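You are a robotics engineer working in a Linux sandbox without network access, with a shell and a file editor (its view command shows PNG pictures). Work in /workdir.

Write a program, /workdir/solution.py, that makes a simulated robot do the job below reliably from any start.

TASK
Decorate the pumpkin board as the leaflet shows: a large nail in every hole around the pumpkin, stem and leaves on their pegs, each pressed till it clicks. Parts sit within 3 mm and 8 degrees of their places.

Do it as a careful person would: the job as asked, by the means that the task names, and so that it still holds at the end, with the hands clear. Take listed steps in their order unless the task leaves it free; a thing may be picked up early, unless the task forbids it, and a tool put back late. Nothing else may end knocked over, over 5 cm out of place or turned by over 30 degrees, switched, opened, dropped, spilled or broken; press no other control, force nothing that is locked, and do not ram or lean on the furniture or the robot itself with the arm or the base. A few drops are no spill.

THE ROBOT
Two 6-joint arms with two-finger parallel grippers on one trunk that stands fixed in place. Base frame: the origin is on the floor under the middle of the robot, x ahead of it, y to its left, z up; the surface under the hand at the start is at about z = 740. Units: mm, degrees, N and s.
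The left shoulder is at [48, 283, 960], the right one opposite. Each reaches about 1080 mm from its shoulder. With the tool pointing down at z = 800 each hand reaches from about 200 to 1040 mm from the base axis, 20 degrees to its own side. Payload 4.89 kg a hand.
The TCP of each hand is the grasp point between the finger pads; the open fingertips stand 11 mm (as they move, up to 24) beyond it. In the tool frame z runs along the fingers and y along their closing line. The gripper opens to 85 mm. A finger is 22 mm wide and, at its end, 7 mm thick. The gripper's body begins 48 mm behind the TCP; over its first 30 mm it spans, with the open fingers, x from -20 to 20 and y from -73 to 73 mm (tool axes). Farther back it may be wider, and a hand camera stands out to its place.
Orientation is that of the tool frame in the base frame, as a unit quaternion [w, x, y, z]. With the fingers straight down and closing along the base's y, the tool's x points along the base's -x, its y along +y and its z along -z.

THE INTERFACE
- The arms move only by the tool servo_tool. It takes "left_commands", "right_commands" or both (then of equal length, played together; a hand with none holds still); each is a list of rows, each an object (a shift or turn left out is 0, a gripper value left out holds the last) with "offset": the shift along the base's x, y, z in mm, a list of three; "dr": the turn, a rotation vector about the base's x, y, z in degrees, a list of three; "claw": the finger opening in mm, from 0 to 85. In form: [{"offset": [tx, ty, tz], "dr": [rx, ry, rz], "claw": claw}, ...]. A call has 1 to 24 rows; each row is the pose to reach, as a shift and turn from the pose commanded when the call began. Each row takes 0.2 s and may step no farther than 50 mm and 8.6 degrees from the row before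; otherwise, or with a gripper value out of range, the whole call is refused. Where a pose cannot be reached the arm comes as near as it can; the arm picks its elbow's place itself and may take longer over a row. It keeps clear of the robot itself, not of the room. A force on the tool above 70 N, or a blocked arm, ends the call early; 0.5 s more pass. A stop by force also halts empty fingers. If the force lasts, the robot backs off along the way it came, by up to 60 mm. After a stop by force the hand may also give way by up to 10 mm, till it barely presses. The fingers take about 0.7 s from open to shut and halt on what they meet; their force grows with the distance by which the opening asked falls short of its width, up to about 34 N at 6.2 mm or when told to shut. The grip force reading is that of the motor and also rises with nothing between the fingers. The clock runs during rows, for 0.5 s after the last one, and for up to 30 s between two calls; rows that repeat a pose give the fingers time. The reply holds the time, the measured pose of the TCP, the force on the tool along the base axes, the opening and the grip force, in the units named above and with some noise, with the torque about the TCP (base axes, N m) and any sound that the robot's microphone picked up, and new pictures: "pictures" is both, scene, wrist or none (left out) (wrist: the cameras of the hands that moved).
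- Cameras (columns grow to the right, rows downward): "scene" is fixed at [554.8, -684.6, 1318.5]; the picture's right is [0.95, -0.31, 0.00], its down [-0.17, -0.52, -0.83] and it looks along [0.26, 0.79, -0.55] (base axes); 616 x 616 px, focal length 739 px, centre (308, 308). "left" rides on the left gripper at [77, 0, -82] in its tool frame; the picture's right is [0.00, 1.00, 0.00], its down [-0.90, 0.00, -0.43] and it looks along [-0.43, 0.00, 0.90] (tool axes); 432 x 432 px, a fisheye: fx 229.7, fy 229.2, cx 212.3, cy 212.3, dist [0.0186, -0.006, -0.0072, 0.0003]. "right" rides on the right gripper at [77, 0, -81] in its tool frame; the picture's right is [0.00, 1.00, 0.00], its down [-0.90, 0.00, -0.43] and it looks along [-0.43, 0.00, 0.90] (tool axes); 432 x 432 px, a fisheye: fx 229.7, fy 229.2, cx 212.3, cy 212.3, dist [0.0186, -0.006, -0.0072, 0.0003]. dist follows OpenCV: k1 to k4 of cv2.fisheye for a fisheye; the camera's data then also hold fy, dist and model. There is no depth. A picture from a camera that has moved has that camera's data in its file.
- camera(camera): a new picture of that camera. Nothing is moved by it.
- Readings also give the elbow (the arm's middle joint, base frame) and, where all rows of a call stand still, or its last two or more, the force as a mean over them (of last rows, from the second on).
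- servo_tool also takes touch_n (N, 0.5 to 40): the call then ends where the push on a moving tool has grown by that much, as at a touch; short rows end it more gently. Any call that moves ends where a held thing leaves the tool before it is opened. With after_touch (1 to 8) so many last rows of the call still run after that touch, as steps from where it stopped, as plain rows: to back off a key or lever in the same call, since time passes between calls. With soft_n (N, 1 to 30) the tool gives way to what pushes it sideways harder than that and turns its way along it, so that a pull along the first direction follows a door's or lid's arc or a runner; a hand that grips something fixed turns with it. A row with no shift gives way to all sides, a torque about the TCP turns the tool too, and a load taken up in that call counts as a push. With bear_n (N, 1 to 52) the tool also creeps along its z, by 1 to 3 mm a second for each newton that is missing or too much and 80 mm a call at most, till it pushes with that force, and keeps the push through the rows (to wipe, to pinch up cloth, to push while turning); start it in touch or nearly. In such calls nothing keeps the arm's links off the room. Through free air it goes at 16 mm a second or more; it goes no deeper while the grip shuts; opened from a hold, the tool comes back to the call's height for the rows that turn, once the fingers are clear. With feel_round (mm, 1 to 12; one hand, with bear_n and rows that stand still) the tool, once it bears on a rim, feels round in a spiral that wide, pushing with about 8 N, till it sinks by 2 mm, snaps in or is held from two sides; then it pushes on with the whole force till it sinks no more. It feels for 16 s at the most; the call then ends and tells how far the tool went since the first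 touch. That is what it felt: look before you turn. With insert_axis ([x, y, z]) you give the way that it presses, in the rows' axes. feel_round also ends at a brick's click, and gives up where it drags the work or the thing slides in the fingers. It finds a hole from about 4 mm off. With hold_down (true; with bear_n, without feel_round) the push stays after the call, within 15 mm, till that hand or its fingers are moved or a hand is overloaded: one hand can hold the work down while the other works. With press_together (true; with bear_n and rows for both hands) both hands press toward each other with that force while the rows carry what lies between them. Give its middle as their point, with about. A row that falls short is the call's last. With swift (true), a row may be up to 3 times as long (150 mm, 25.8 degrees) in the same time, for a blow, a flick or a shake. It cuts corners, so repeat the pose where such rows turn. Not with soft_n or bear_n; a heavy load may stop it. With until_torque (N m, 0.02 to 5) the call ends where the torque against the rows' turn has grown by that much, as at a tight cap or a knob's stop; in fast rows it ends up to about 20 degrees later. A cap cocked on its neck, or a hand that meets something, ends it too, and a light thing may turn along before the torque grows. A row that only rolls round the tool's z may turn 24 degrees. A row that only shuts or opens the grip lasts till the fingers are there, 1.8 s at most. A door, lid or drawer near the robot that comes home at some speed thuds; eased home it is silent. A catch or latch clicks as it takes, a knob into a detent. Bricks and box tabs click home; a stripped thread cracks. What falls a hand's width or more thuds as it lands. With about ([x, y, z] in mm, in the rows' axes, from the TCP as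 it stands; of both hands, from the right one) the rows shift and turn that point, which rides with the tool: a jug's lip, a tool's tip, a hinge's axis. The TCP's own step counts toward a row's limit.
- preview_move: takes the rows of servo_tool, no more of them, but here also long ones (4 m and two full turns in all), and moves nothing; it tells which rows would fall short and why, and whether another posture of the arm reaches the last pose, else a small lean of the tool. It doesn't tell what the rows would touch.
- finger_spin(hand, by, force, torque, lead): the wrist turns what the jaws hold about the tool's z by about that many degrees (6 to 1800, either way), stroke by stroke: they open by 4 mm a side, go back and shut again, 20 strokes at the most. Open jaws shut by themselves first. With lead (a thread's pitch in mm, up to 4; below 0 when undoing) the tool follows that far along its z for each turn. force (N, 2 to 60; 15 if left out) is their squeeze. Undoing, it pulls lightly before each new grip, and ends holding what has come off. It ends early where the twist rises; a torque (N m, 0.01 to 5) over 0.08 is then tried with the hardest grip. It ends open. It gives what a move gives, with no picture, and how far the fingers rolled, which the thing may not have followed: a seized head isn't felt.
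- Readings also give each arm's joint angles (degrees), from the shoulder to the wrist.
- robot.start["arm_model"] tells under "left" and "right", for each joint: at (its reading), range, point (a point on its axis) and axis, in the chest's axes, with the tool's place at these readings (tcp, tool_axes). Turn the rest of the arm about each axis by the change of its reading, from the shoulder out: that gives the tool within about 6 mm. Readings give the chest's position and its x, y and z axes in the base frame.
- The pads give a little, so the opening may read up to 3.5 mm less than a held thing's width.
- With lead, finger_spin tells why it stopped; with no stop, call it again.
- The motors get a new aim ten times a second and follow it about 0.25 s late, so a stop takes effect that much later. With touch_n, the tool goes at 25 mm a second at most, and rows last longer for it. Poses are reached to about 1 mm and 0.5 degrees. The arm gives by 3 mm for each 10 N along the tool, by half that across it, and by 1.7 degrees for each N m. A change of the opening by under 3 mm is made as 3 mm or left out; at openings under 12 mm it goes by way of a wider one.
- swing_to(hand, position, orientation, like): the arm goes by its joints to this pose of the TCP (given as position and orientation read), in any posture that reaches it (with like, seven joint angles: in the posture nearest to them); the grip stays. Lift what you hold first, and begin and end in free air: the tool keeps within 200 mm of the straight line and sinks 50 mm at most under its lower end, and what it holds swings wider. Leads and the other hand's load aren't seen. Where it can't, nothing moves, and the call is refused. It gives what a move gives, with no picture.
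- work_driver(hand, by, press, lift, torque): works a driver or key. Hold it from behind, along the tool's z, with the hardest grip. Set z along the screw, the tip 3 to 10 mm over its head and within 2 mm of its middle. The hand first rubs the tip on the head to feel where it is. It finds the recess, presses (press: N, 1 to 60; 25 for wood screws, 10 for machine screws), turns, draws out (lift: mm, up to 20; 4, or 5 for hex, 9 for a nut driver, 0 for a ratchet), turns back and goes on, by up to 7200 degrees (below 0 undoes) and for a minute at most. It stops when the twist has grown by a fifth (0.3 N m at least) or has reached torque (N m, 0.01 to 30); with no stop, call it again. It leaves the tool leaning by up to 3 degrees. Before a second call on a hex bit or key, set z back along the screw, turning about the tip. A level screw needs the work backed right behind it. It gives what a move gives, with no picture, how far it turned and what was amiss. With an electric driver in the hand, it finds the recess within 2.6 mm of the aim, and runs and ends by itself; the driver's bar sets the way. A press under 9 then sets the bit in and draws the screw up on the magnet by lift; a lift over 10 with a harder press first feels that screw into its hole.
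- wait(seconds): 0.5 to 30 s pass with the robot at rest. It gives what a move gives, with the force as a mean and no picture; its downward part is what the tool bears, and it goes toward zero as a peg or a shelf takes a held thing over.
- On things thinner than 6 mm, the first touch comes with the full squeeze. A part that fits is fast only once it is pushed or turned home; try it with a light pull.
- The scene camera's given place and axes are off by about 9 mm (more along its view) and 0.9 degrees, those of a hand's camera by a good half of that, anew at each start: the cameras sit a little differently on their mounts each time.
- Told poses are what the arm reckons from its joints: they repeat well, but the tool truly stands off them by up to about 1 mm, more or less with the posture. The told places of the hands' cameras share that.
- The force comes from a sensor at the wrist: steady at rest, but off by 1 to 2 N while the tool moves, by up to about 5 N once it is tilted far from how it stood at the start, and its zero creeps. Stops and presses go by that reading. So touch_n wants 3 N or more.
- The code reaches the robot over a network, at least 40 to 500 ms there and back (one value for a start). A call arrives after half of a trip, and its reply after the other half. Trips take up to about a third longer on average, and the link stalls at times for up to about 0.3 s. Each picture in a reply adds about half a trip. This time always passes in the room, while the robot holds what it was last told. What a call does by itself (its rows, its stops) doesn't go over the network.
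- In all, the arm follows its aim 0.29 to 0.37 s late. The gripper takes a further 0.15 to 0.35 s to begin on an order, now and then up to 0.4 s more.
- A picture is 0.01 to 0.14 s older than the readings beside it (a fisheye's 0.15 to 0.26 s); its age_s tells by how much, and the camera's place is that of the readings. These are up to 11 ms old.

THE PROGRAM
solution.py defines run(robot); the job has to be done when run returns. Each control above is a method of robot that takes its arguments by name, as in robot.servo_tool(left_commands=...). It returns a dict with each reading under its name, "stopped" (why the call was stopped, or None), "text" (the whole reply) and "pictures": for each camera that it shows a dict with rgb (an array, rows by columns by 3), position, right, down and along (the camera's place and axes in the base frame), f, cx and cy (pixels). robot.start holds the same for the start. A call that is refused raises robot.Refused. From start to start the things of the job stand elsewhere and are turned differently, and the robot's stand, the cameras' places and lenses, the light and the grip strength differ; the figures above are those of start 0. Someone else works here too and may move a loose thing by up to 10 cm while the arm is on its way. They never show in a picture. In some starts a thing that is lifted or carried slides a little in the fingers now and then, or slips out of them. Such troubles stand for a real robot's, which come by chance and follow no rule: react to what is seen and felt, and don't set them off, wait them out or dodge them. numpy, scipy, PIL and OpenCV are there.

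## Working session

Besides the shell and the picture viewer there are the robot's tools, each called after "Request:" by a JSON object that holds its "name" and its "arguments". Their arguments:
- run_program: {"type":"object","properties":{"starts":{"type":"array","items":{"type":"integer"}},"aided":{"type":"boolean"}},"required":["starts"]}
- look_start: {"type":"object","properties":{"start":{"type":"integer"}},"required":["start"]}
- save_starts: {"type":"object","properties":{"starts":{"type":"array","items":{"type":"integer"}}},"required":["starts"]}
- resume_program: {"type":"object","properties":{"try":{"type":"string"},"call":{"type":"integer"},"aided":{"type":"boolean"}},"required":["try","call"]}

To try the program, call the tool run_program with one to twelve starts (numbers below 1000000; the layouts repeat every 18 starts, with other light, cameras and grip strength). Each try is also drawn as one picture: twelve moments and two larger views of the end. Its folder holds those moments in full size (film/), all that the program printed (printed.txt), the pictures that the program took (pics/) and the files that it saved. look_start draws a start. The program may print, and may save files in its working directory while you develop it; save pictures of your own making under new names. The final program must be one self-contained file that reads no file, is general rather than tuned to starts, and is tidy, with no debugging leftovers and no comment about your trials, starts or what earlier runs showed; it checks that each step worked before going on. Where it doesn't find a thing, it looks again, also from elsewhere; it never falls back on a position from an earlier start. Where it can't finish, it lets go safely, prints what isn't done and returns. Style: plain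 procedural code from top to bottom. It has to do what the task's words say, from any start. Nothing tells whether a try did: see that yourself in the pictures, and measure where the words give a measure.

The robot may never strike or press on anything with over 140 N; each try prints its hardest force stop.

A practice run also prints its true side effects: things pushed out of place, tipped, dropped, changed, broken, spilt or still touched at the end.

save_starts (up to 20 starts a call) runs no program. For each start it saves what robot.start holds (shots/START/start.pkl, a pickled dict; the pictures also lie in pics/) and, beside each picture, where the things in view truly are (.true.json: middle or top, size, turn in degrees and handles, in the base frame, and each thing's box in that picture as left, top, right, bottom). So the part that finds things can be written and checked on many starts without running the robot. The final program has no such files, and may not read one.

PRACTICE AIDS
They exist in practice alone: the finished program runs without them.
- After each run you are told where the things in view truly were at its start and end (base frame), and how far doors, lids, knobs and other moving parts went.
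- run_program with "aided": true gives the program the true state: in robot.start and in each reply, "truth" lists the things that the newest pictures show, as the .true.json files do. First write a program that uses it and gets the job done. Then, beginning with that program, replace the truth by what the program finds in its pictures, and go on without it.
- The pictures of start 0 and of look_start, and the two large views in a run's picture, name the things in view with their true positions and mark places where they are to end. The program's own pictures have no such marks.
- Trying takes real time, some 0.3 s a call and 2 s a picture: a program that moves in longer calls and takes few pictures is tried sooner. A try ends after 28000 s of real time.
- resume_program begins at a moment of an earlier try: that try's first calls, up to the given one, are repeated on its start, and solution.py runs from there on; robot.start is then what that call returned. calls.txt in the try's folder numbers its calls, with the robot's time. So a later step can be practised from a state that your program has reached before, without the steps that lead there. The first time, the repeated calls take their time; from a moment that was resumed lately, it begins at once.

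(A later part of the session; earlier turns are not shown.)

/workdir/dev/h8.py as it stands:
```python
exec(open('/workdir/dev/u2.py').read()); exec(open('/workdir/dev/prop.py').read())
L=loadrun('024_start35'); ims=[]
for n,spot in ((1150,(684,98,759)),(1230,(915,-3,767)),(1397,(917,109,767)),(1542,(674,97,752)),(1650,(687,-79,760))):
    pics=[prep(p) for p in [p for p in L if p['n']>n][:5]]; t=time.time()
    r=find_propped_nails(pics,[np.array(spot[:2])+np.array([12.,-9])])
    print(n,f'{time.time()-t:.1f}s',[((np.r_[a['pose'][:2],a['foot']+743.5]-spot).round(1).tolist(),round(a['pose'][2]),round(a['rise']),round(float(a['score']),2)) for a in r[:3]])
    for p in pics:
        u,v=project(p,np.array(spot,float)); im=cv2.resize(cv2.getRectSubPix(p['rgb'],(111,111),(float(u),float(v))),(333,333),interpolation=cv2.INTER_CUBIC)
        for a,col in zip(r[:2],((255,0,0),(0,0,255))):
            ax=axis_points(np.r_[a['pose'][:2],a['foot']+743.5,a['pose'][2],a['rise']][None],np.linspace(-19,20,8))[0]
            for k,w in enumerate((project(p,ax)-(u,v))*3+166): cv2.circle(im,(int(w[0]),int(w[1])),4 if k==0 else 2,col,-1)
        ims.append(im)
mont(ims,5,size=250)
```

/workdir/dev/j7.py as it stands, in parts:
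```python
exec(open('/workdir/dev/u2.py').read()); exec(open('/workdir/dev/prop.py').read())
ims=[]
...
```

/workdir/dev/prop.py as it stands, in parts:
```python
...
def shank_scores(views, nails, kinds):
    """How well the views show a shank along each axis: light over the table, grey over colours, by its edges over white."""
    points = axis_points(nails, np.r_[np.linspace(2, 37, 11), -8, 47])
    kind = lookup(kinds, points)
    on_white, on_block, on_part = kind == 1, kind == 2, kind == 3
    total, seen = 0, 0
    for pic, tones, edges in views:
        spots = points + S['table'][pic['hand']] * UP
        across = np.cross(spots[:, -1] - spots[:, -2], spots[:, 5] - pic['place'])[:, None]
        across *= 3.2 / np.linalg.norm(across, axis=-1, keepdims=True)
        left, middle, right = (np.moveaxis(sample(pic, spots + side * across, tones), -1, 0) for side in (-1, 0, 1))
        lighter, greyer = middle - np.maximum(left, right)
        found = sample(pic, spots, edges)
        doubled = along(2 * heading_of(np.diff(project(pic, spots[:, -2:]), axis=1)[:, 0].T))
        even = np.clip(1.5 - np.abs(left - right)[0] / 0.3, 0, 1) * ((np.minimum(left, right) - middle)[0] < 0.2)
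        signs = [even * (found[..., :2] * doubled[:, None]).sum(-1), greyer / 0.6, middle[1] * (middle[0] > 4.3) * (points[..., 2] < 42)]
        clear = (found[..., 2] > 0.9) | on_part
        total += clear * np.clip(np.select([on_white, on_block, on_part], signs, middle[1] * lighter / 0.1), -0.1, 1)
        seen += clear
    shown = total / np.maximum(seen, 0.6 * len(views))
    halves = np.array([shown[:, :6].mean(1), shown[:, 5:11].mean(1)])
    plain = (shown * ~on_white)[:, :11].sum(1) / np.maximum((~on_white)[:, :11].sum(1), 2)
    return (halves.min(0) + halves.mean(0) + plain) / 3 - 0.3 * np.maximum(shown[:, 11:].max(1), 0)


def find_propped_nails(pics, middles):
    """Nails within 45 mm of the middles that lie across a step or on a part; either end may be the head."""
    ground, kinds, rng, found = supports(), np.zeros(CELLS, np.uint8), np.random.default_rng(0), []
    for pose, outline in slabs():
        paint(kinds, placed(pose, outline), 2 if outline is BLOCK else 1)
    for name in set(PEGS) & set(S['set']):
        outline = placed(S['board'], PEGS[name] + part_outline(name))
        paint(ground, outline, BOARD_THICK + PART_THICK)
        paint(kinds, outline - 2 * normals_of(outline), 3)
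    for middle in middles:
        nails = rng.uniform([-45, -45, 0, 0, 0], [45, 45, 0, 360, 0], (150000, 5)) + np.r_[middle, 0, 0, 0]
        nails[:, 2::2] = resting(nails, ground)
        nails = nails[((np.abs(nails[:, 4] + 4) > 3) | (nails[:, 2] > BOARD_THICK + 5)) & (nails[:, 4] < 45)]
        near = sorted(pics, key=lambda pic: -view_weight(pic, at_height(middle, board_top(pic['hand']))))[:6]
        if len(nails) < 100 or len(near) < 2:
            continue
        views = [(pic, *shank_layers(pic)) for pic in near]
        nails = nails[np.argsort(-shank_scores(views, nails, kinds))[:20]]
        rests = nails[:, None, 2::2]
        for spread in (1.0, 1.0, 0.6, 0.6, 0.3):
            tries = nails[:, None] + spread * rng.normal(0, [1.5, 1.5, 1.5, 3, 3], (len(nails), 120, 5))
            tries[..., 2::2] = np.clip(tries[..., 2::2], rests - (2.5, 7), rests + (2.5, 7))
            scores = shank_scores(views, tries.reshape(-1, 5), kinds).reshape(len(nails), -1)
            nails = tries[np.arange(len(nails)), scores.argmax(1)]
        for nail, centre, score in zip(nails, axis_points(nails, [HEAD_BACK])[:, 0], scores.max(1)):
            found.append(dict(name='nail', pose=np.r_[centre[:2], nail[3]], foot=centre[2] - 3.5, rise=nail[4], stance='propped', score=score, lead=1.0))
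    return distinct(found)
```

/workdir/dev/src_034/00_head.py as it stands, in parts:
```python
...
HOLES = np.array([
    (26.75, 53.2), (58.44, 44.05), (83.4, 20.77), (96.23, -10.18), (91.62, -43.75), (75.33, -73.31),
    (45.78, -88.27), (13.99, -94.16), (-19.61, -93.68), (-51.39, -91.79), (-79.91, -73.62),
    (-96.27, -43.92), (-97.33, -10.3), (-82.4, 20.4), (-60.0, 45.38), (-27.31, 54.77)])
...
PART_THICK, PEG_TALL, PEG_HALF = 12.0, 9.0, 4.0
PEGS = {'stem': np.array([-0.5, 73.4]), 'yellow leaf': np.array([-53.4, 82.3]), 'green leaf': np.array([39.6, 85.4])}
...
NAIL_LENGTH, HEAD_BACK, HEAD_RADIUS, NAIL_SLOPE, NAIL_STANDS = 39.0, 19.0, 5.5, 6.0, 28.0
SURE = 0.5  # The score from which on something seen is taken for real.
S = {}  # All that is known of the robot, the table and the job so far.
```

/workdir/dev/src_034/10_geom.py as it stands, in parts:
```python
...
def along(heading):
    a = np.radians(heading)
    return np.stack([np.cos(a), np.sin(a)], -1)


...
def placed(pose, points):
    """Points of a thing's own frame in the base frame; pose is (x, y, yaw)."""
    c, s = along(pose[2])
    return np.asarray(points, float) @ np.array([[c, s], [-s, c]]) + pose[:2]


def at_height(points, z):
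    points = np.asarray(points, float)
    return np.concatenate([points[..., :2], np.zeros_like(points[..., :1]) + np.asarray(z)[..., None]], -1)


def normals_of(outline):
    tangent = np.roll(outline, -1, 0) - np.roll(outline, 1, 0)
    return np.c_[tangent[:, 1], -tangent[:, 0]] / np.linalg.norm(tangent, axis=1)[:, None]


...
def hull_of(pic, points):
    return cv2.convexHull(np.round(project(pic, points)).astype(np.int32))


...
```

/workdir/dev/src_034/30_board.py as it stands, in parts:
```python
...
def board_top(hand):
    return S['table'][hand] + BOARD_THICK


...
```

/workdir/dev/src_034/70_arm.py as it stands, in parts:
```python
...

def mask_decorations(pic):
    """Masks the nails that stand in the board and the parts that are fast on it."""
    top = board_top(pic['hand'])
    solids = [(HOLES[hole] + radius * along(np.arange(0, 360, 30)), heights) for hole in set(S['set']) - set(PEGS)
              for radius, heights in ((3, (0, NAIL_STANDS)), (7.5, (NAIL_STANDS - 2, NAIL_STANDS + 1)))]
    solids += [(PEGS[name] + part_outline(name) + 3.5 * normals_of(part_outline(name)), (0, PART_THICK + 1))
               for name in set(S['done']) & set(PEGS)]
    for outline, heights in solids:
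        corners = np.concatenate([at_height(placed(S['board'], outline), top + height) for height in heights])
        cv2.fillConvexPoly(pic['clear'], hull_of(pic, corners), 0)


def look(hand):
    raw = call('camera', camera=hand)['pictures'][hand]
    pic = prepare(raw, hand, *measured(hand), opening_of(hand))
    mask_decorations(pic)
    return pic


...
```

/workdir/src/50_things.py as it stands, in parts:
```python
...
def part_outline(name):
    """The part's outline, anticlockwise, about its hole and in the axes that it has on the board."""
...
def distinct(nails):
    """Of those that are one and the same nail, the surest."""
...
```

View /workdir/v/a.png

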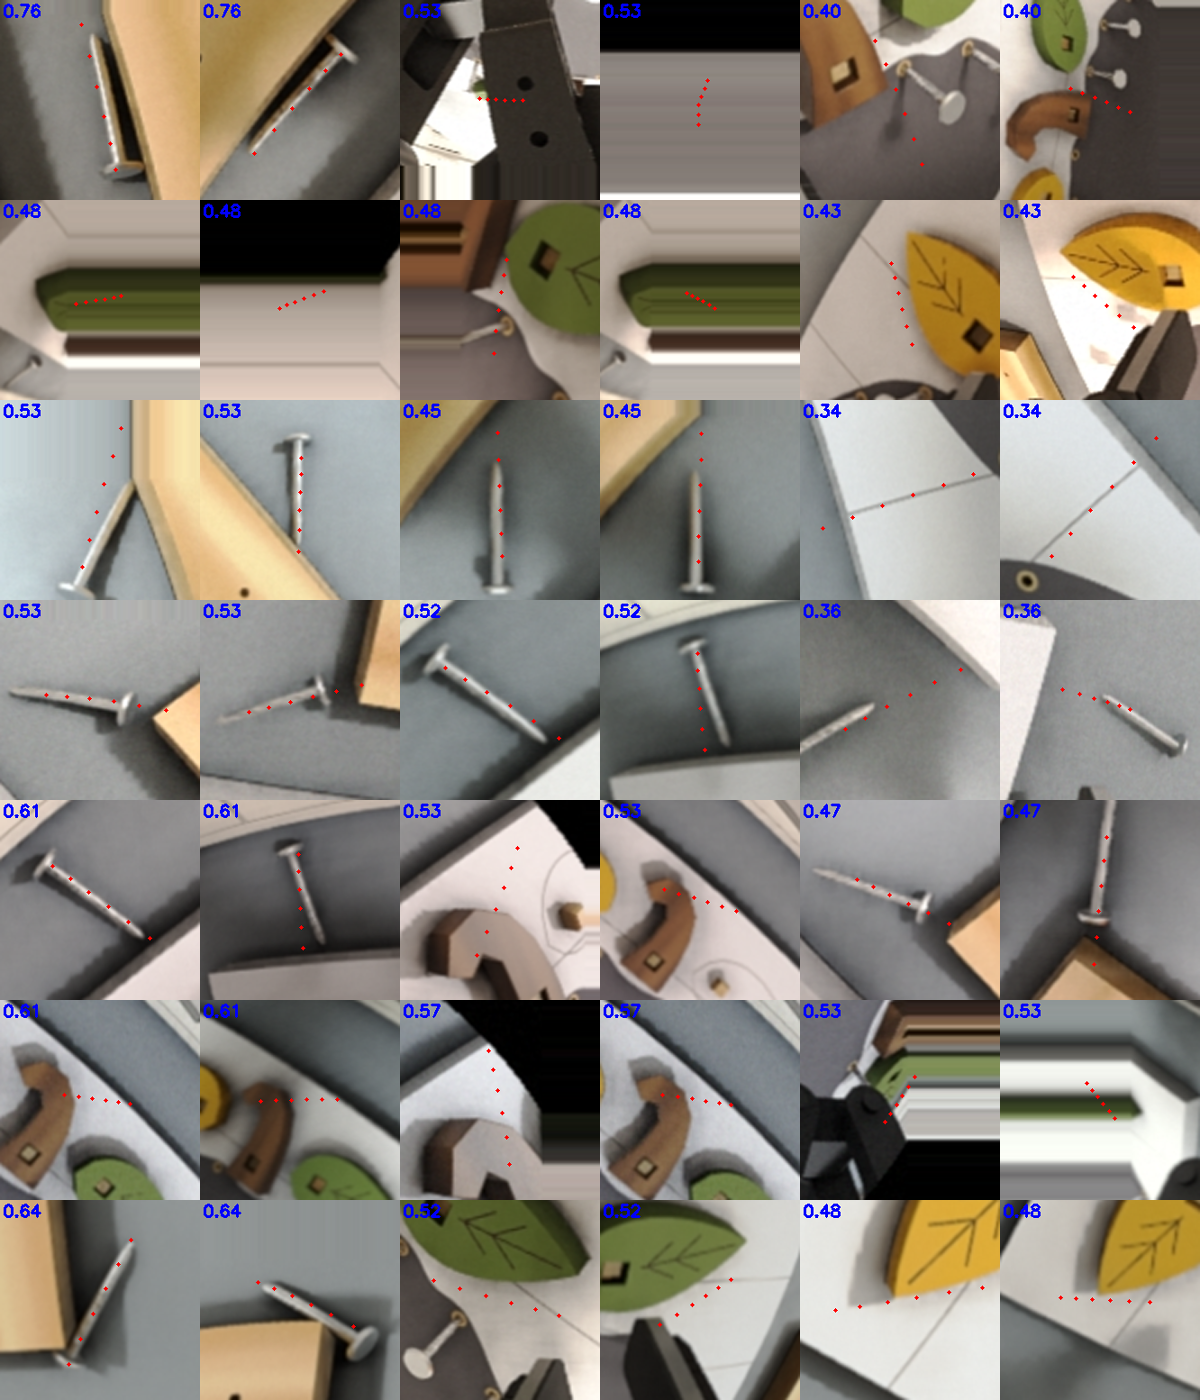

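```bash
cd /workdir; python3 - <<'E'
import sys; sys.path.insert(0,'dev')
from ed import sub
s=open('dev/prop.py').read()
s=s.replace("clear = (found[..., 2] > 0.9) | on_part","clear = found[..., 2] > 0.9")
s=s.replace("    for middle in middles:\n","    pics = [dict(pic, clear=pic['with parts']) for pic in pics]\n    for middle in middles:\n")
s=s.replace('''            found.append(dict(name='nail', pose=np.r_[centre[:2], nail[3]], foot=centre[2] - 3.5, rise=nail[4], stance='propped', score=score, lead=1.0))
    return distinct(found)''','''            found.append(dict(name='nail', pose=np.r_[centre[:2], nail[3]], foot=centre[2] - 3.5, rise=nail[4],
                              stance='propped', score=min(0.7 * score, SURE), lead=1.0))
    return distinct(nail for nail in found if nail['score'] > 0.3)''')
open('src/55_propped.py','w').write('\n\n'+s)
open('dev/prop.py','w').write('')
s=open('src/70_arm.py').read()
a=s.index('def mask_decorations'); b=s.index('def look(hand)')
s=s[:a]+'''def mask_decorations(pic):
    """Masks the nails that stand in the board, and then the parts that are fast on it."""
    def mask(outline, heights):
        corners = np.concatenate([at_height(placed(S['board'], outline), board_top(pic['hand']) + height) for height in heights])
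        cv2.fillConvexPoly(pic['clear'], hull_of(pic, corners), 0)

    for hole in set(S['set']) - set(PEGS):
        mask(HOLES[hole] + 3 * along(np.arange(0, 360, 30)), (0, NAIL_STANDS))
        mask(HOLES[hole] + 7.5 * along(np.arange(0, 360, 30)), (NAIL_STANDS - 2, NAIL_STANDS + 1))
    pic['with parts'] = pic['clear'].copy()
    for name in set(S['done']) & set(PEGS):
        mask(PEGS[name] + part_outline(name) + 3.5 * normals_of(part_outline(name)), (0, PART_THICK + 1))


'''+s[b:]
open('src/70_arm.py','w').write(s)
E
python3 dev/h8.py; python3 dev/j7.py; cat /tmp/j5_b.txt
```

```text
1150 0.6s [([-3.0, -1.2, 0.3], 178, -16, 0.5)]
1230 1.3s [([0.9, -0.5, 4.3], 66, -11, 0.42), ([-13.4, -55.3, 11.7], 352, 48, 0.39)]
1397 1.1s [([-0.4, -1.8, -0.0], 155, 23, 0.4)]
1542 0.5s [([1.5, -0.7, 2.4], 346, 36, 0.41)]
1650 0.7s [([0.5, 1.0, -1.1], 147, -2, 0.42)]
034_start39 28s [([748.0, 188.0, 359.0], 6, -36, 0.5), ([637.0, -47.0, 11.0], 33, 1, 0.47), ([625.0, -77.0, 14.0], 30, 27, 0.38), ([714.0, -74.0, 118.0], 35, 48, 0.37)]
025_start34 30s [([869.0, 120.0, 278.0], 31, 40, 0.41), ([875.0, 183.0, 66.0], 27, 35, 0.39), ([880.0, 81.0, 82.0], 33, 39, 0.38), ([879.0, 169.0, 98.0], 27, 35, 0.35)]
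017_start41 27s [([769.0, -243.0, 145.0], 9, 31, 0.37), ([715.0, 173.0, 39.0], 4, 20, 0.31)]
017_start48 26s [([850.0, -138.0, 212.0], 4, 19, 0.37), ([957.0, 105.0, 18.0], 8, -26, 0.37)]
016_start30 31s [([958.0, 105.0, 15.0], 8, -26, 0.41), ([870.0, 23.0, 281.0], 30, 34, 0.4), ([889.0, 11.0, 170.0], 30, 28, 0.34), ([871.0, 39.0, 263.0], 30, 46, 0.34)]
017_start27 34s [([919.0, 30.0, 219.0], 31, 35, 0.42), ([924.0, 42.0, 242.0], 28, 35, 0.38), ([871.0, 12.0, 291.0], 30, 37, 0.35), ([893.0, -44.0, 129.0], 33, 2, 0.34)]
025_start66 35s [([885.0, 105.0, 244.0], 30, 31, 0.46), ([870.0, 17.0, 292.0], 32, 45, 0.45), ([816.0, 315.0, 352.0], 4, 19, 0.45), ([881.0, -20.0, 283.0], 30, 31, 0.45)]
016_start19 16 [0.77, 0.86, 0.88] [(0.31, [977.0, 111.0])]
016_start22 16 [0.66, 0.79, 0.82] [(0.34, [710.0, -102.0]), (0.32, [841.0, -311.0]), (0.31, [865.0, -52.0])]
016_start30 15 [0.47, 0.59, 0.7] [(0.43, [945.0, 84.0])]
017_start25 16 [0.64, 0.66, 0.72] [(0.33, [988.0, 235.0])]
017_start27 16 [0.64, 0.64, 0.71] [(0.35, [685.0, -148.0])]
017_start41 15 [0.63, 0.74, 0.77] [(1.0, [655.0, -195.0])]
021_start21 16 [0.68, 0.81, 0.83] []
021_start31 16 [0.65, 0.76, 0.81] []
021_start35 16 [0.66, 0.76, 0.82] [(0.39, [982.0, -190.0]), (0.33, [860.0, -213.0])]
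025_start29 15 [0.46, 0.7, 0.74] [(0.92, [888.0, -283.0]), (0.38, [987.0, 233.0])]
025_start45 16 [0.68, 0.71, 0.83] []
025_start59 16 [0.81, 0.81, 0.84] [(0.36, [924.0, -62.0])]
034_start37 16 [0.56, 0.67, 0.69] [(0.38, [547.0, 82.0]), (0.33, [685.0, 257.0]), (0.32, [567.0, 105.0])]
034_start52 16 [0.61, 0.79, 0.8] [(0.48, [645.0, 63.0]), (0.3, [882.0, 324.0])]
034_start77 16 [0.79, 0.81, 0.9] [(0.37, [924.0, -62.0])]
016_start20 15 [0.42, 0.66, 0.77] [(0.91, [637.0, -249.0])]
016_start23 15 [0.69, 0.72, 0.74] [(0.94, [655.0, -194.0]), (0.3, [969.0, 137.0]), (0.3, [1050.0, -274.0])]
016_start33 15 [0.65, 0.67, 0.68] [(0.33, [681.0, 256.0])]
017_start26 16 [0.81, 0.85, 0.87] []
017_start28 16 [0.76, 0.78, 0.81] []
017_start48 15 [0.48, 0.6, 0.77] [(0.34, [685.0, -153.0]), (0.33, [945.0, 121.0])]
021_start24 16 [0.7, 0.71, 0.71] [(0.33, [969.0, 79.0]), (0.33, [925.0, 205.0])]
021_start32 15 [0.68, 0.79, 0.8] [(0.93, [959.0, -95.0]), (0.31, [926.0, 154.0])]
```

```bash
cd /workdir && ls && wc -l src/*.py && ls dev && cat dev/b.sh
```

```text
__pycache__
dev
pics
runs
shots
solution.py
src
start0
v
    47 src/00_head.py
   152 src/10_geom.py
   157 src/30_board.py
   229 src/40_map.py
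   372 src/50_things.py
    79 src/55_propped.py
   171 src/60_plan.py
   193 src/65_grips.py
   143 src/70_arm.py
   161 src/75_survey.py
   312 src/80_act.py
   100 src/90_run.py
  2116 total
aloft.pkl
b.sh
base_015_start0.pkl
base_015_start11.pkl
base_015_start16.pkl
base_015_start3.pkl
base_015_start6.pkl
cal.pkl
cal1.py
cal2.py
cal7.pkl
cand0.pkl
cand1.pkl
cand10.pkl
cand11.pkl
cand12.pkl
cand13.pkl
cand14.pkl
cand15.pkl
cand16.pkl
cand17.pkl
cand2.pkl
cand3.pkl
cand4.pkl
cand5.pkl
cand6.pkl
cand7.pkl
cand8.pkl
cand9.pkl
conv.py
e1.py
e2.py
e3.py
e4.py
e5.py
e6.py
e7.py
e8.py
e9.py
ed.py
g1.py
g2.py
g3.py
g4.py
g5.py
h1.py
h2.py
h3.py
h4.py
h5.py
h6.py
h7.py
h8.py
heldpics.pkl
hook.py
i1.py
i10.py
i11.py
i2.py
i3.py
i4.py
i5.py
i6.py
i7.py
i8.py
i9.py
j1.py
j2.py
j3.py
j4.py
j5.py
j6.py
j7.py
kin.py
lib.py
map0.pkl
map1.pkl
map10.pkl
map11.pkl
map12.pkl
map13.pkl
map14.pkl
map15.pkl
map16.pkl
map17.pkl
map2.pkl
map3.pkl
map4.pkl
map5.pkl
map6.pkl
map7.pkl
map8.pkl
map9.pkl
mk.sh
mkstate.py
mont.py
obs.pkl
off.py
p8.sh
par.sh
par2.sh
patcha.pkl
patchb.pkl
prop.py
r.sh
rect1.py
src_017
src_018
src_019_twohand
src_024
src_034
state34.pkl
state_019_start30.pkl
state_019_start33.pkl
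state_019_start48.pkl
state_021_start35.pkl
state_025_start66.pkl
sum.sh
t.py
t1.py
t10.py
t11.py
t12.py
t13.py
t14.py
t15.py
t16.py
t17.py
t18.py
t19.py
t2.py
t20.py
t3.py
t4.py
t5.py
t6.py
t7.py
t8.py
t9.py
tail.py
tail_drop.py
tail_hard.py
tail_pull.py
tail_res.py
tail_st.py
tail_st2.py
tail_up.py
things0.pkl
things1.pkl
things10.pkl
things11.pkl
things12.pkl
things13.pkl
things14.pkl
things15.pkl
things16.pkl
things17.pkl
things2.pkl
things3.pkl
things4.pkl
things5.pkl
things6.pkl
things7.pkl
things8.pkl
things9.pkl
truth.pkl
u1.py
u2.py
u3.py
u4.py
u5.py
u6.py
u7.py
u8.py
u9.py
vis.py
w1.py
w10.py
w11.py
w12.py
w2.py
w3.py
w4.py
w5.py
w6.py
w7.py
w8.py
w9.py
x1.py
x2.py
x3.py
x4.py
x5.py
x6.py
x7.py
x8.py
x9.py
y0.py
y1.py
y2.py
y3.py
z1.py
#!/bin/bash
cd /workdir; cat src/[0-8]*.py dev/hook.py "$@" > solution.py; python3 -m py_compile solution.py
```

```bash
cd /workdir && cat src/00_head.py src/10_geom.py src/30_board.py
```

```text
"""Decorates the pumpkin board: stem, leaves, the right eight nails, then the left eight.

Units are mm, degrees and N. A hand's attitude is (yaw, tilt): yaw about the vertical, tilt about
the fingers' closing line, positive where the hand's camera goes up.
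"""
from functools import lru_cache
from itertools import islice, product

import cv2
import numpy as np
from scipy import ndimage
from scipy.optimize import least_squares
from scipy.spatial.transform import Rotation

HANDS = ('right', 'left')
SIDE = {'right': -1, 'left': 1}
OTHER = {'right': 'left', 'left': 'right'}
UP = np.array([0.0, 0.0, 1.0])

# The kit, in the board's frame: origin in the board's middle, the stem toward +y.
BOARD_HALF, BOARD_THICK = 125.0, 18.0
HOLES = np.array([
    (26.75, 53.2), (58.44, 44.05), (83.4, 20.77), (96.23, -10.18), (91.62, -43.75), (75.33, -73.31),
    (45.78, -88.27), (13.99, -94.16), (-19.61, -93.68), (-51.39, -91.79), (-79.91, -73.62),
    (-96.27, -43.92), (-97.33, -10.3), (-82.4, 20.4), (-60.0, 45.38), (-27.31, 54.77)])
PLANK_LINES = (-77.0, -25.0, 25.0, 72.5)
PUMPKIN_MIDDLE = np.array([0.0, -20.0])
PUMPKIN_RADII = np.array([
    102.2, 102.0, 101.6, 100.4, 98.3, 96.0, 93.9, 92.9, 88.4, 85.3, 82.0, 82.8, 81.8, 78.4, 74.8,
    73.7, 74.9, 78.7, 83.0, 84.5, 86.6, 90.0, 93.2, 94.7, 95.7, 95.9, 96.9, 98.4, 100.7, 103.0,
    104.8, 105.7, 105.1, 104.8, 103.9, 103.2, 101.8, 99.7, 97.9, 95.5, 89.3, 89.7, 86.4, 82.1, 83.8,
    83.6, 81.5, 83.8, 87.3, 88.2, 88.3, 90.0, 94.8, 97.2, 98.3, 98.6, 99.4, 100.3, 100.9, 101.3])

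PART_THICK, PEG_TALL, PEG_HALF = 12.0, 9.0, 4.0
PEGS = {'stem': np.array([-0.5, 73.4]), 'yellow leaf': np.array([-53.4, 82.3]), 'green leaf': np.array([39.6, 85.4])}
STEM_CORNERS = np.array([
    (-14.3, 60.2), (13.5, 60.2), (11.8, 76), (7.8, 93), (0.5, 106.5), (-10.8, 114.5), (-24.5, 112.3),
    (-31.3, 102.4), (-23.5, 97.5), (-16.5, 101.3), (-10.3, 95.2), (-9.7, 79)])
LEAF_ENDS = {'yellow leaf': np.array([(-36.7, 79.5), (-99.5, 92.2)]), 'green leaf': np.array([(22.8, 81.4), (84.8, 96.0)])}
LEAF_HALF_WIDTHS = np.array([0, 8.5, 13.4, 15.8, 16.9, 16.8, 16.4, 14.5, 12.8, 10.2, 7.3, 4.0, 0])
BLOCK = np.array([(-74, -36), (74, -36), (74, 36), (-74, 36)], float)
SQUARE = np.array([(-1, -1), (1, -1), (1, 1), (-1, 1)], float)
NAIL_LENGTH, HEAD_BACK, HEAD_RADIUS, NAIL_SLOPE, NAIL_STANDS = 39.0, 19.0, 5.5, 6.0, 28.0

SURE = 0.5  # The score from which on something seen is taken for real.
S = {}  # All that is known of the robot, the table and the job so far.


# ---------------------------------------------------------------- geometry and cameras

def turn(vector):
    return Rotation.from_rotvec(np.asarray(vector, float), degrees=True).as_matrix()


def attitude(yaw, tilt):
    """The tool's axes, as columns."""
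    yaw, tilt = np.broadcast_arrays(np.radians(yaw), np.radians(tilt))
    c, s, ct, st = np.cos(yaw), np.sin(yaw), np.cos(tilt), np.sin(tilt)
    rows = [-c * ct, -s, -c * st, -s * ct, c, -s * st, st, 0 * st, -ct]
    return np.stack(rows, -1).reshape(yaw.shape + (3, 3))


def wrap(angle):
    return (angle + 180) % 360 - 180


def along(heading):
    a = np.radians(heading)
    return np.stack([np.cos(a), np.sin(a)], -1)


def heading_of(vector):
    return np.degrees(np.arctan2(vector[1], vector[0]))


def placed(pose, points):
    """Points of a thing's own frame in the base frame; pose is (x, y, yaw)."""
    c, s = along(pose[2])
    return np.asarray(points, float) @ np.array([[c, s], [-s, c]]) + pose[:2]


def at_height(points, z):
    points = np.asarray(points, float)
    return np.concatenate([points[..., :2], np.zeros_like(points[..., :1]) + np.asarray(z)[..., None]], -1)


def normals_of(outline):
    tangent = np.roll(outline, -1, 0) - np.roll(outline, 1, 0)
    return np.c_[tangent[:, 1], -tangent[:, 0]] / np.linalg.norm(tangent, axis=1)[:, None]


def edge_points(outline, spacing):
    """Points along the sides of an anticlockwise outline, with their outward normals."""
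    points, normals = [], []
    for a, b in zip(outline, np.roll(outline, -1, 0)):
        length = np.linalg.norm(b - a)
        n = max(1, round(length / spacing))
        points += [a + (b - a) * (k + 0.5) / n for k in range(n)]
        normals += [np.array([b[1] - a[1], a[0] - b[0]]) / length] * n
    return np.array(points), np.array(normals)


def camera_of(pic, mount=None):
    """The camera's place and axes, corrected for how it truly sits on its mount."""
    mount = S['mount'][pic['hand']] if mount is None else mount
    key = tuple(mount)
    if pic.get('key') != key:
        pic['key'] = key
        pic['camera'] = pic['place'] + pic['axes'] @ mount[:3], pic['axes'] @ turn(mount[3:])
    return pic['camera']


def stretch(pic, angle):
    k, a = pic['dist'], angle * angle
    return 1 + a * (k[0] + a * (k[1] + a * (k[2] + a * k[3])))


def project(pic, points, mount=None):
    place, axes = camera_of(pic, mount)
    q = (np.asarray(points, float) - place) @ axes
    r = np.hypot(q[..., 0], q[..., 1]) + 1e-9
    angle = np.minimum(np.arctan2(r, q[..., 2]), 1.45)
    s = angle * stretch(pic, angle) / r
    return np.stack([pic['cx'] + pic['f'] * s * q[..., 0], pic['cy'] + pic['fy'] * s * q[..., 1]], -1)


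def sample(pic, points, layer, blend=cv2.INTER_LINEAR):
    """A layer of the picture's size, read where the picture shows these points."""
    uv = project(pic, points).astype(np.float32)
    shape = uv.shape[:-1]
    flat = uv.reshape(-1, 2)
    padded = np.concatenate([flat, np.zeros((-len(flat) % 512, 2), np.float32)]).reshape(-1, 512, 2)
    out = cv2.remap(layer, padded, None, blend)
    return out.reshape(-1, *out.shape[2:])[:len(flat)].reshape(shape + out.shape[2:])


def mixed(pic, shares):
    """A layer of so much of the picture's red, green and blue."""
    return cv2.transform(pic['rgb'].astype(np.float32), np.array([shares], np.float32))


def visible(pic, points):
    return sample(pic, points, pic['clear'], cv2.INTER_NEAREST) > 0


def grid(middle, half, step):
    """A square of points; columns run along x, rows along y."""
    a = np.arange(-round(half / step), round(half / step) + 1) * step
    return np.stack(np.meshgrid(a, a), -1) + middle[:2]


def fingertip(opening):
    return np.sqrt(57.5 ** 2 - (opening / 2 - 5.5) ** 2) - 33.0


def finger_boxes(opening):
    """The fingers and their links as boxes (x0, x1, y0, y1, z0, z1) in the tool frame."""
    y, tip = opening / 2, fingertip(opening)
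    boxes = [(-11, 11, y, y + 7, tip - 36, tip), (-8, 8, y, y + 13.5, tip - 36, tip - 5),
             (-19, 19, y, y + 16, tip - 54, tip - 36), (-14, 14, y + 10, y + 32, -95, tip - 42)]
    return boxes + [(x0, x1, -y1, -y0, z0, z1) for x0, x1, y0, y1, z0, z1 in boxes]


def corners_of(box):
    return np.array([(x, y, z) for x in box[:2] for y in box[2:4] for z in box[4:]], float)


def hull_of(pic, points):
    return cv2.convexHull(np.round(project(pic, points)).astype(np.int32))


def prepare(raw, hand, position, axes, opening):
    """A picture with its layers, and with the fingers and the lens's rim masked."""
    rgb = np.asarray(raw['rgb'], np.float32)
    u, _, vt = np.linalg.svd(np.array([raw['right'], raw['down'], raw['along']], float).T)
    logs = np.log(cv2.GaussianBlur(rgb, (0, 0), 0.8) + 8)
    glare = np.clip((rgb.mean(2) - 215) / 25, 0, 1)
    pic = dict(hand=hand, place=np.array(raw['position'], float), axes=u @ vt, tool=(position, axes), opening=opening,
               rgb=rgb.astype(np.uint8), grey=rgb.mean(2), hue=np.dstack([logs[..., :2] - logs[..., 1:], glare]),
               **{k: raw[k] for k in ('f', 'fy', 'cx', 'cy', 'dist')})
    mask_fingers(pic)
    return pic


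def mask_fingers(pic):
    position, axes = pic['tool']
    rows, columns = np.indices(pic['grey'].shape)
    hidden = (np.hypot(columns - pic['cx'], rows - pic['cy']) > 1.08 * pic['f']).astype(np.uint8)
    hidden[[0, -1]] = hidden[:, [0, -1]] = 1
    y = pic['opening'] / 2
    shapes = [corners_of(box) for box in finger_boxes(pic['opening'])]
    shapes.append(corners_of((-25, 25, -75, 75, -90, -66)))
    for side in (-1, 1):
        shapes.append(np.r_[corners_of((-19, 19, side * 5, side * 20, -80, -72)),
                            corners_of((-19, 19, side * y, side * (y + 16), -40, -30))])
    for shape in shapes:
        cv2.fillConvexPoly(hidden, hull_of(pic, shape @ axes.T + position), 1)
    pic['clear'] = 1 - cv2.dilate(hidden, np.ones((7, 7), np.uint8))


# ---------------------------------------------------------------- the board

PUMPKIN = PUMPKIN_MIDDLE + PUMPKIN_RADII[:, None] * along(np.arange(60) * 6.0)
PUMPKIN_NORMALS = normals_of(PUMPKIN)
RIM, RIM_NORMALS = edge_points(BOARD_HALF * SQUARE + (-0.95, 0.45), 16)
WHITE_EDGE, INTO_WHITE = np.r_[PUMPKIN, RIM], np.r_[PUMPKIN_NORMALS, -RIM_NORMALS]


def board_top(hand):
    return S['table'][hand] + BOARD_THICK


def board_template(yaw, step):
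    """+1 where the board is white and -1 on the pumpkin, centred on the pumpkin."""
    half = round(125 / step)
    template = np.zeros((2 * half + 1, 2 * half + 1), np.float32)
    pose = np.array([0, 0, yaw])
    for outline, value in (((BOARD_HALF - 4) * SQUARE, 1), (PUMPKIN, -1)):
        points = placed(pose, outline - PUMPKIN_MIDDLE) / step + half
        cv2.fillPoly(template, [np.round(points * 16).astype(np.int32)], value, shift=4)
    return template


def search_board(pics, middle, half, yaws, step=3.0):
    """The pose at which the pictures look most like the board, and the correlation there."""
    points = grid(middle, half + 125, step)
    total, weight = np.zeros(points.shape[:2], np.float32), np.zeros(points.shape[:2], np.float32)
    for pic in pics:
        surface = at_height(points, board_top(pic['hand']))
        near = (np.linalg.norm(surface - pic['place'], axis=-1) / 300).astype(np.float32) ** -8
        near *= visible(pic, surface)
        total += near * np.log(sample(pic, surface, pic['grey']) + 10)
        weight += near
    seen = (weight > 0).astype(np.float32)
    image = total / (weight + 1e-12)
    best = (-1.0, None)
    for yaw in yaws:
        template = board_template(yaw, step)
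        area = np.abs(template)
        n, t, i, ii, it = (cv2.matchTemplate(a, b, cv2.TM_CCORR) for a, b in (
            (seen, area), (seen, template), (image, area), (image * image, area), (image, template)))
        n = np.maximum(n, 1)
        spread = np.maximum(n - t * t / n, 0.25 * area.sum()) * np.maximum(ii - i * i / n, 0.01 * n)
        score = (it - i * t / n) / np.sqrt(spread)
        row, column = np.unravel_index(score.argmax(), score.shape)
        if score[row, column] > best[0]:
            centre = points[row + len(template) // 2, column + len(template) // 2]
            best = score[row, column], np.r_[placed(np.r_[centre, yaw], -PUMPKIN_MIDDLE), yaw]
    return best[1], best[0]


def edge_offsets(pic, layer, points, normals, z, reach):
    """How far along each normal the layer rises most steeply, and by how much it rises there."""
    steps = np.arange(-reach - 2.0, reach + 2.01, 0.25)
    line = at_height(points[:, None] + steps[:, None] * normals[:, None], z)
    profile = sample(pic, line, layer, cv2.INTER_CUBIC)
    slope = ndimage.gaussian_filter1d(profile, 2.0, axis=1, order=1)
    k = 8 + slope[:, 8:-8].argmax(1)
    rows = np.arange(len(points))
    a, b, c = slope[rows, k - 1], slope[rows, k], slope[rows, k + 1]
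    offset = steps[k] + 0.25 * np.clip(0.5 * (a - c) / np.minimum(a - 2 * b + c, -1e-6), -1, 1)
    rise = profile[rows, k + 8] - profile[rows, k - 8]
    return offset, np.where(visible(pic, line).all(1), rise, np.nan)


def find_ring(pic, point, reach):
    """The middle of an empty hole's ring near the point, or None."""
    step = 0.25
    r = np.linalg.norm(grid(np.zeros(2), 4.5, step), axis=-1)
    template = cv2.GaussianBlur(np.select([r < 1.7, r < 3.3], [-0.7, 1.0]).astype(np.float32), (0, 0), 2.0)
    z = board_top(pic['hand'])
    patch = at_height(grid(point, reach + 4.5, step), z)
    warm = sample(pic, patch, mixed(pic, (1.5, 0, -0.5)), cv2.INTER_CUBIC)
    match = cv2.matchTemplate(warm, template, cv2.TM_CCOEFF_NORMED)
    row, column = np.unravel_index(match.argmax(), match.shape)
    if match[row, column] < 0.62 or min(row, column) == 0 or max(row, column) == len(match) - 1:
        return None
    around = (match[row, column - 1:column + 2], match[row - 1:row + 2, column])
    fine = np.array([0.5 * (a - c) / (a - 2 * b + c) for a, b, c in around])
    found = patch[row + len(r) // 2, column + len(r) // 2, :2] + step * fine
    return found if visible(pic, at_height(grid(found, 4, 4), z)).all() else None


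def sharpness(pic, points):
    """How finely the picture resolves points of the board: 1 from close above, less from afar or aslant."""
    sight = pic['place'] - at_height(points, board_top(pic['hand']))
    return np.minimum(160 * sight[..., 2] / (sight ** 2).sum(-1), 1)


def fit_board(pic, pose, empty):
    """Fits the board to one picture by the edges of its white and the empty holes' rings; None if they disagree."""
    on_rim = np.arange(len(WHITE_EDGE)) >= len(PUMPKIN)
    rings = {}
    for reach in (7.0, 4.0, 2.0):
        points, normals = placed(pose, WHITE_EDGE), placed(np.r_[0, 0, pose[2]], INTO_WHITE)
        offset, rise = edge_offsets(pic, pic['grey'], points, normals, board_top(pic['hand']), reach)
        weight = sharpness(pic, points) * np.where(on_rim, 0.7, 1)
        rise[on_rim & (((pic['place'][:2] - points) * normals).sum(1) < 0) | (weight < 0.12)] = np.nan
        good = np.nan_to_num(rise) > 25
        if good.sum() < 16:
            return None
        target = points + offset[:, None] * normals
        if reach == 2.0:
            rings = {k: find_ring(pic, placed(pose, HOLES[k]), 2.5) for k in empty}
            rings = {k: ring for k, ring in rings.items() if ring is not None}
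        start = pose

        def misfit(p):
            edges = (weight * ((placed(p, WHITE_EDGE) - target) * normals).sum(1))[good]
            holes = [4 * sharpness(pic, ring) * (placed(p, HOLES[k]) - ring) for k, ring in rings.items()]
            return np.concatenate([edges, *holes, 0.02 * (p - start)])

        fit = least_squares(misfit, pose, loss='cauchy' if reach < 5 else 'soft_l1', f_scale=0.6)
        pose = fit.x
    agreeing = np.abs(fit.fun[:good.sum()]) < np.minimum(0.6, 1.5 * weight[good])
    firmness = np.linalg.svd(normals[good][agreeing], compute_uv=False)
    return pose if agreeing.sum() >= max(16, 0.6 * np.isfinite(rise).sum()) and firmness[1] > 2 else None


def track_board(pic, pose, empty, reach=24):
    """Like fit_board, from a rougher pose."""
    fit = fit_board(pic, pose, empty)
    if fit is None or np.abs(fit - pose).max() > 3:
        yaws = pose[2] + np.arange(-12, 13, 3.0)
        rough, _ = search_board([pic], placed(pose, PUMPKIN_MIDDLE), reach, yaws, 2.0)
        fit = fit_board(pic, rough, empty)
    return fit


def adjust_mount(hand, pics, pose):
    """Finds how the hand's camera sits, the table's height and the board's pose from views of the rings."""
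    yaws = pose[2] + np.arange(-9, 10, 3.0)
    poses = [search_board([pic], placed(pose, PUMPKIN_MIDDLE), 30, yaws, 2.0)[0] for pic in pics]
    for reach in (10, 6, 3):
        views = []
        for pic, guess in zip(pics, poses):
            rings = {i: find_ring(pic, placed(guess, hole), reach) for i, hole in enumerate(HOLES)}
            rings = {i: ring for i, ring in rings.items() if ring is not None}
            if len(rings) >= 3:
                seen = project(pic, at_height(np.array(list(rings.values())), board_top(hand)))
                views.append((pic, HOLES[list(rings)], seen))
        if len(views) < min(5, len(pics)):
            return None

        def misfit(x):
            gaps = [project(pic, at_height(placed(x[6:9], holes), x[9] + BOARD_THICK), x[:6]) - seen
                    for pic, holes, seen in views]
            return np.r_[np.concatenate(gaps).ravel(), 0.02 * x[:3], 0.2 * x[3:6]]

        fit = least_squares(misfit, np.r_[S['mount'][hand], pose, S['table'][hand]], loss='soft_l1', f_scale=0.3)
        S['mount'][hand], pose, S['table'][hand] = fit.x[:6], fit.x[6:9], fit.x[9]
        poses = [pose] * len(pics)
        for pic in pics:
            mask_fingers(pic)
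    return pose if np.percentile(np.abs(fit.fun), 90) < 0.8 else None
```

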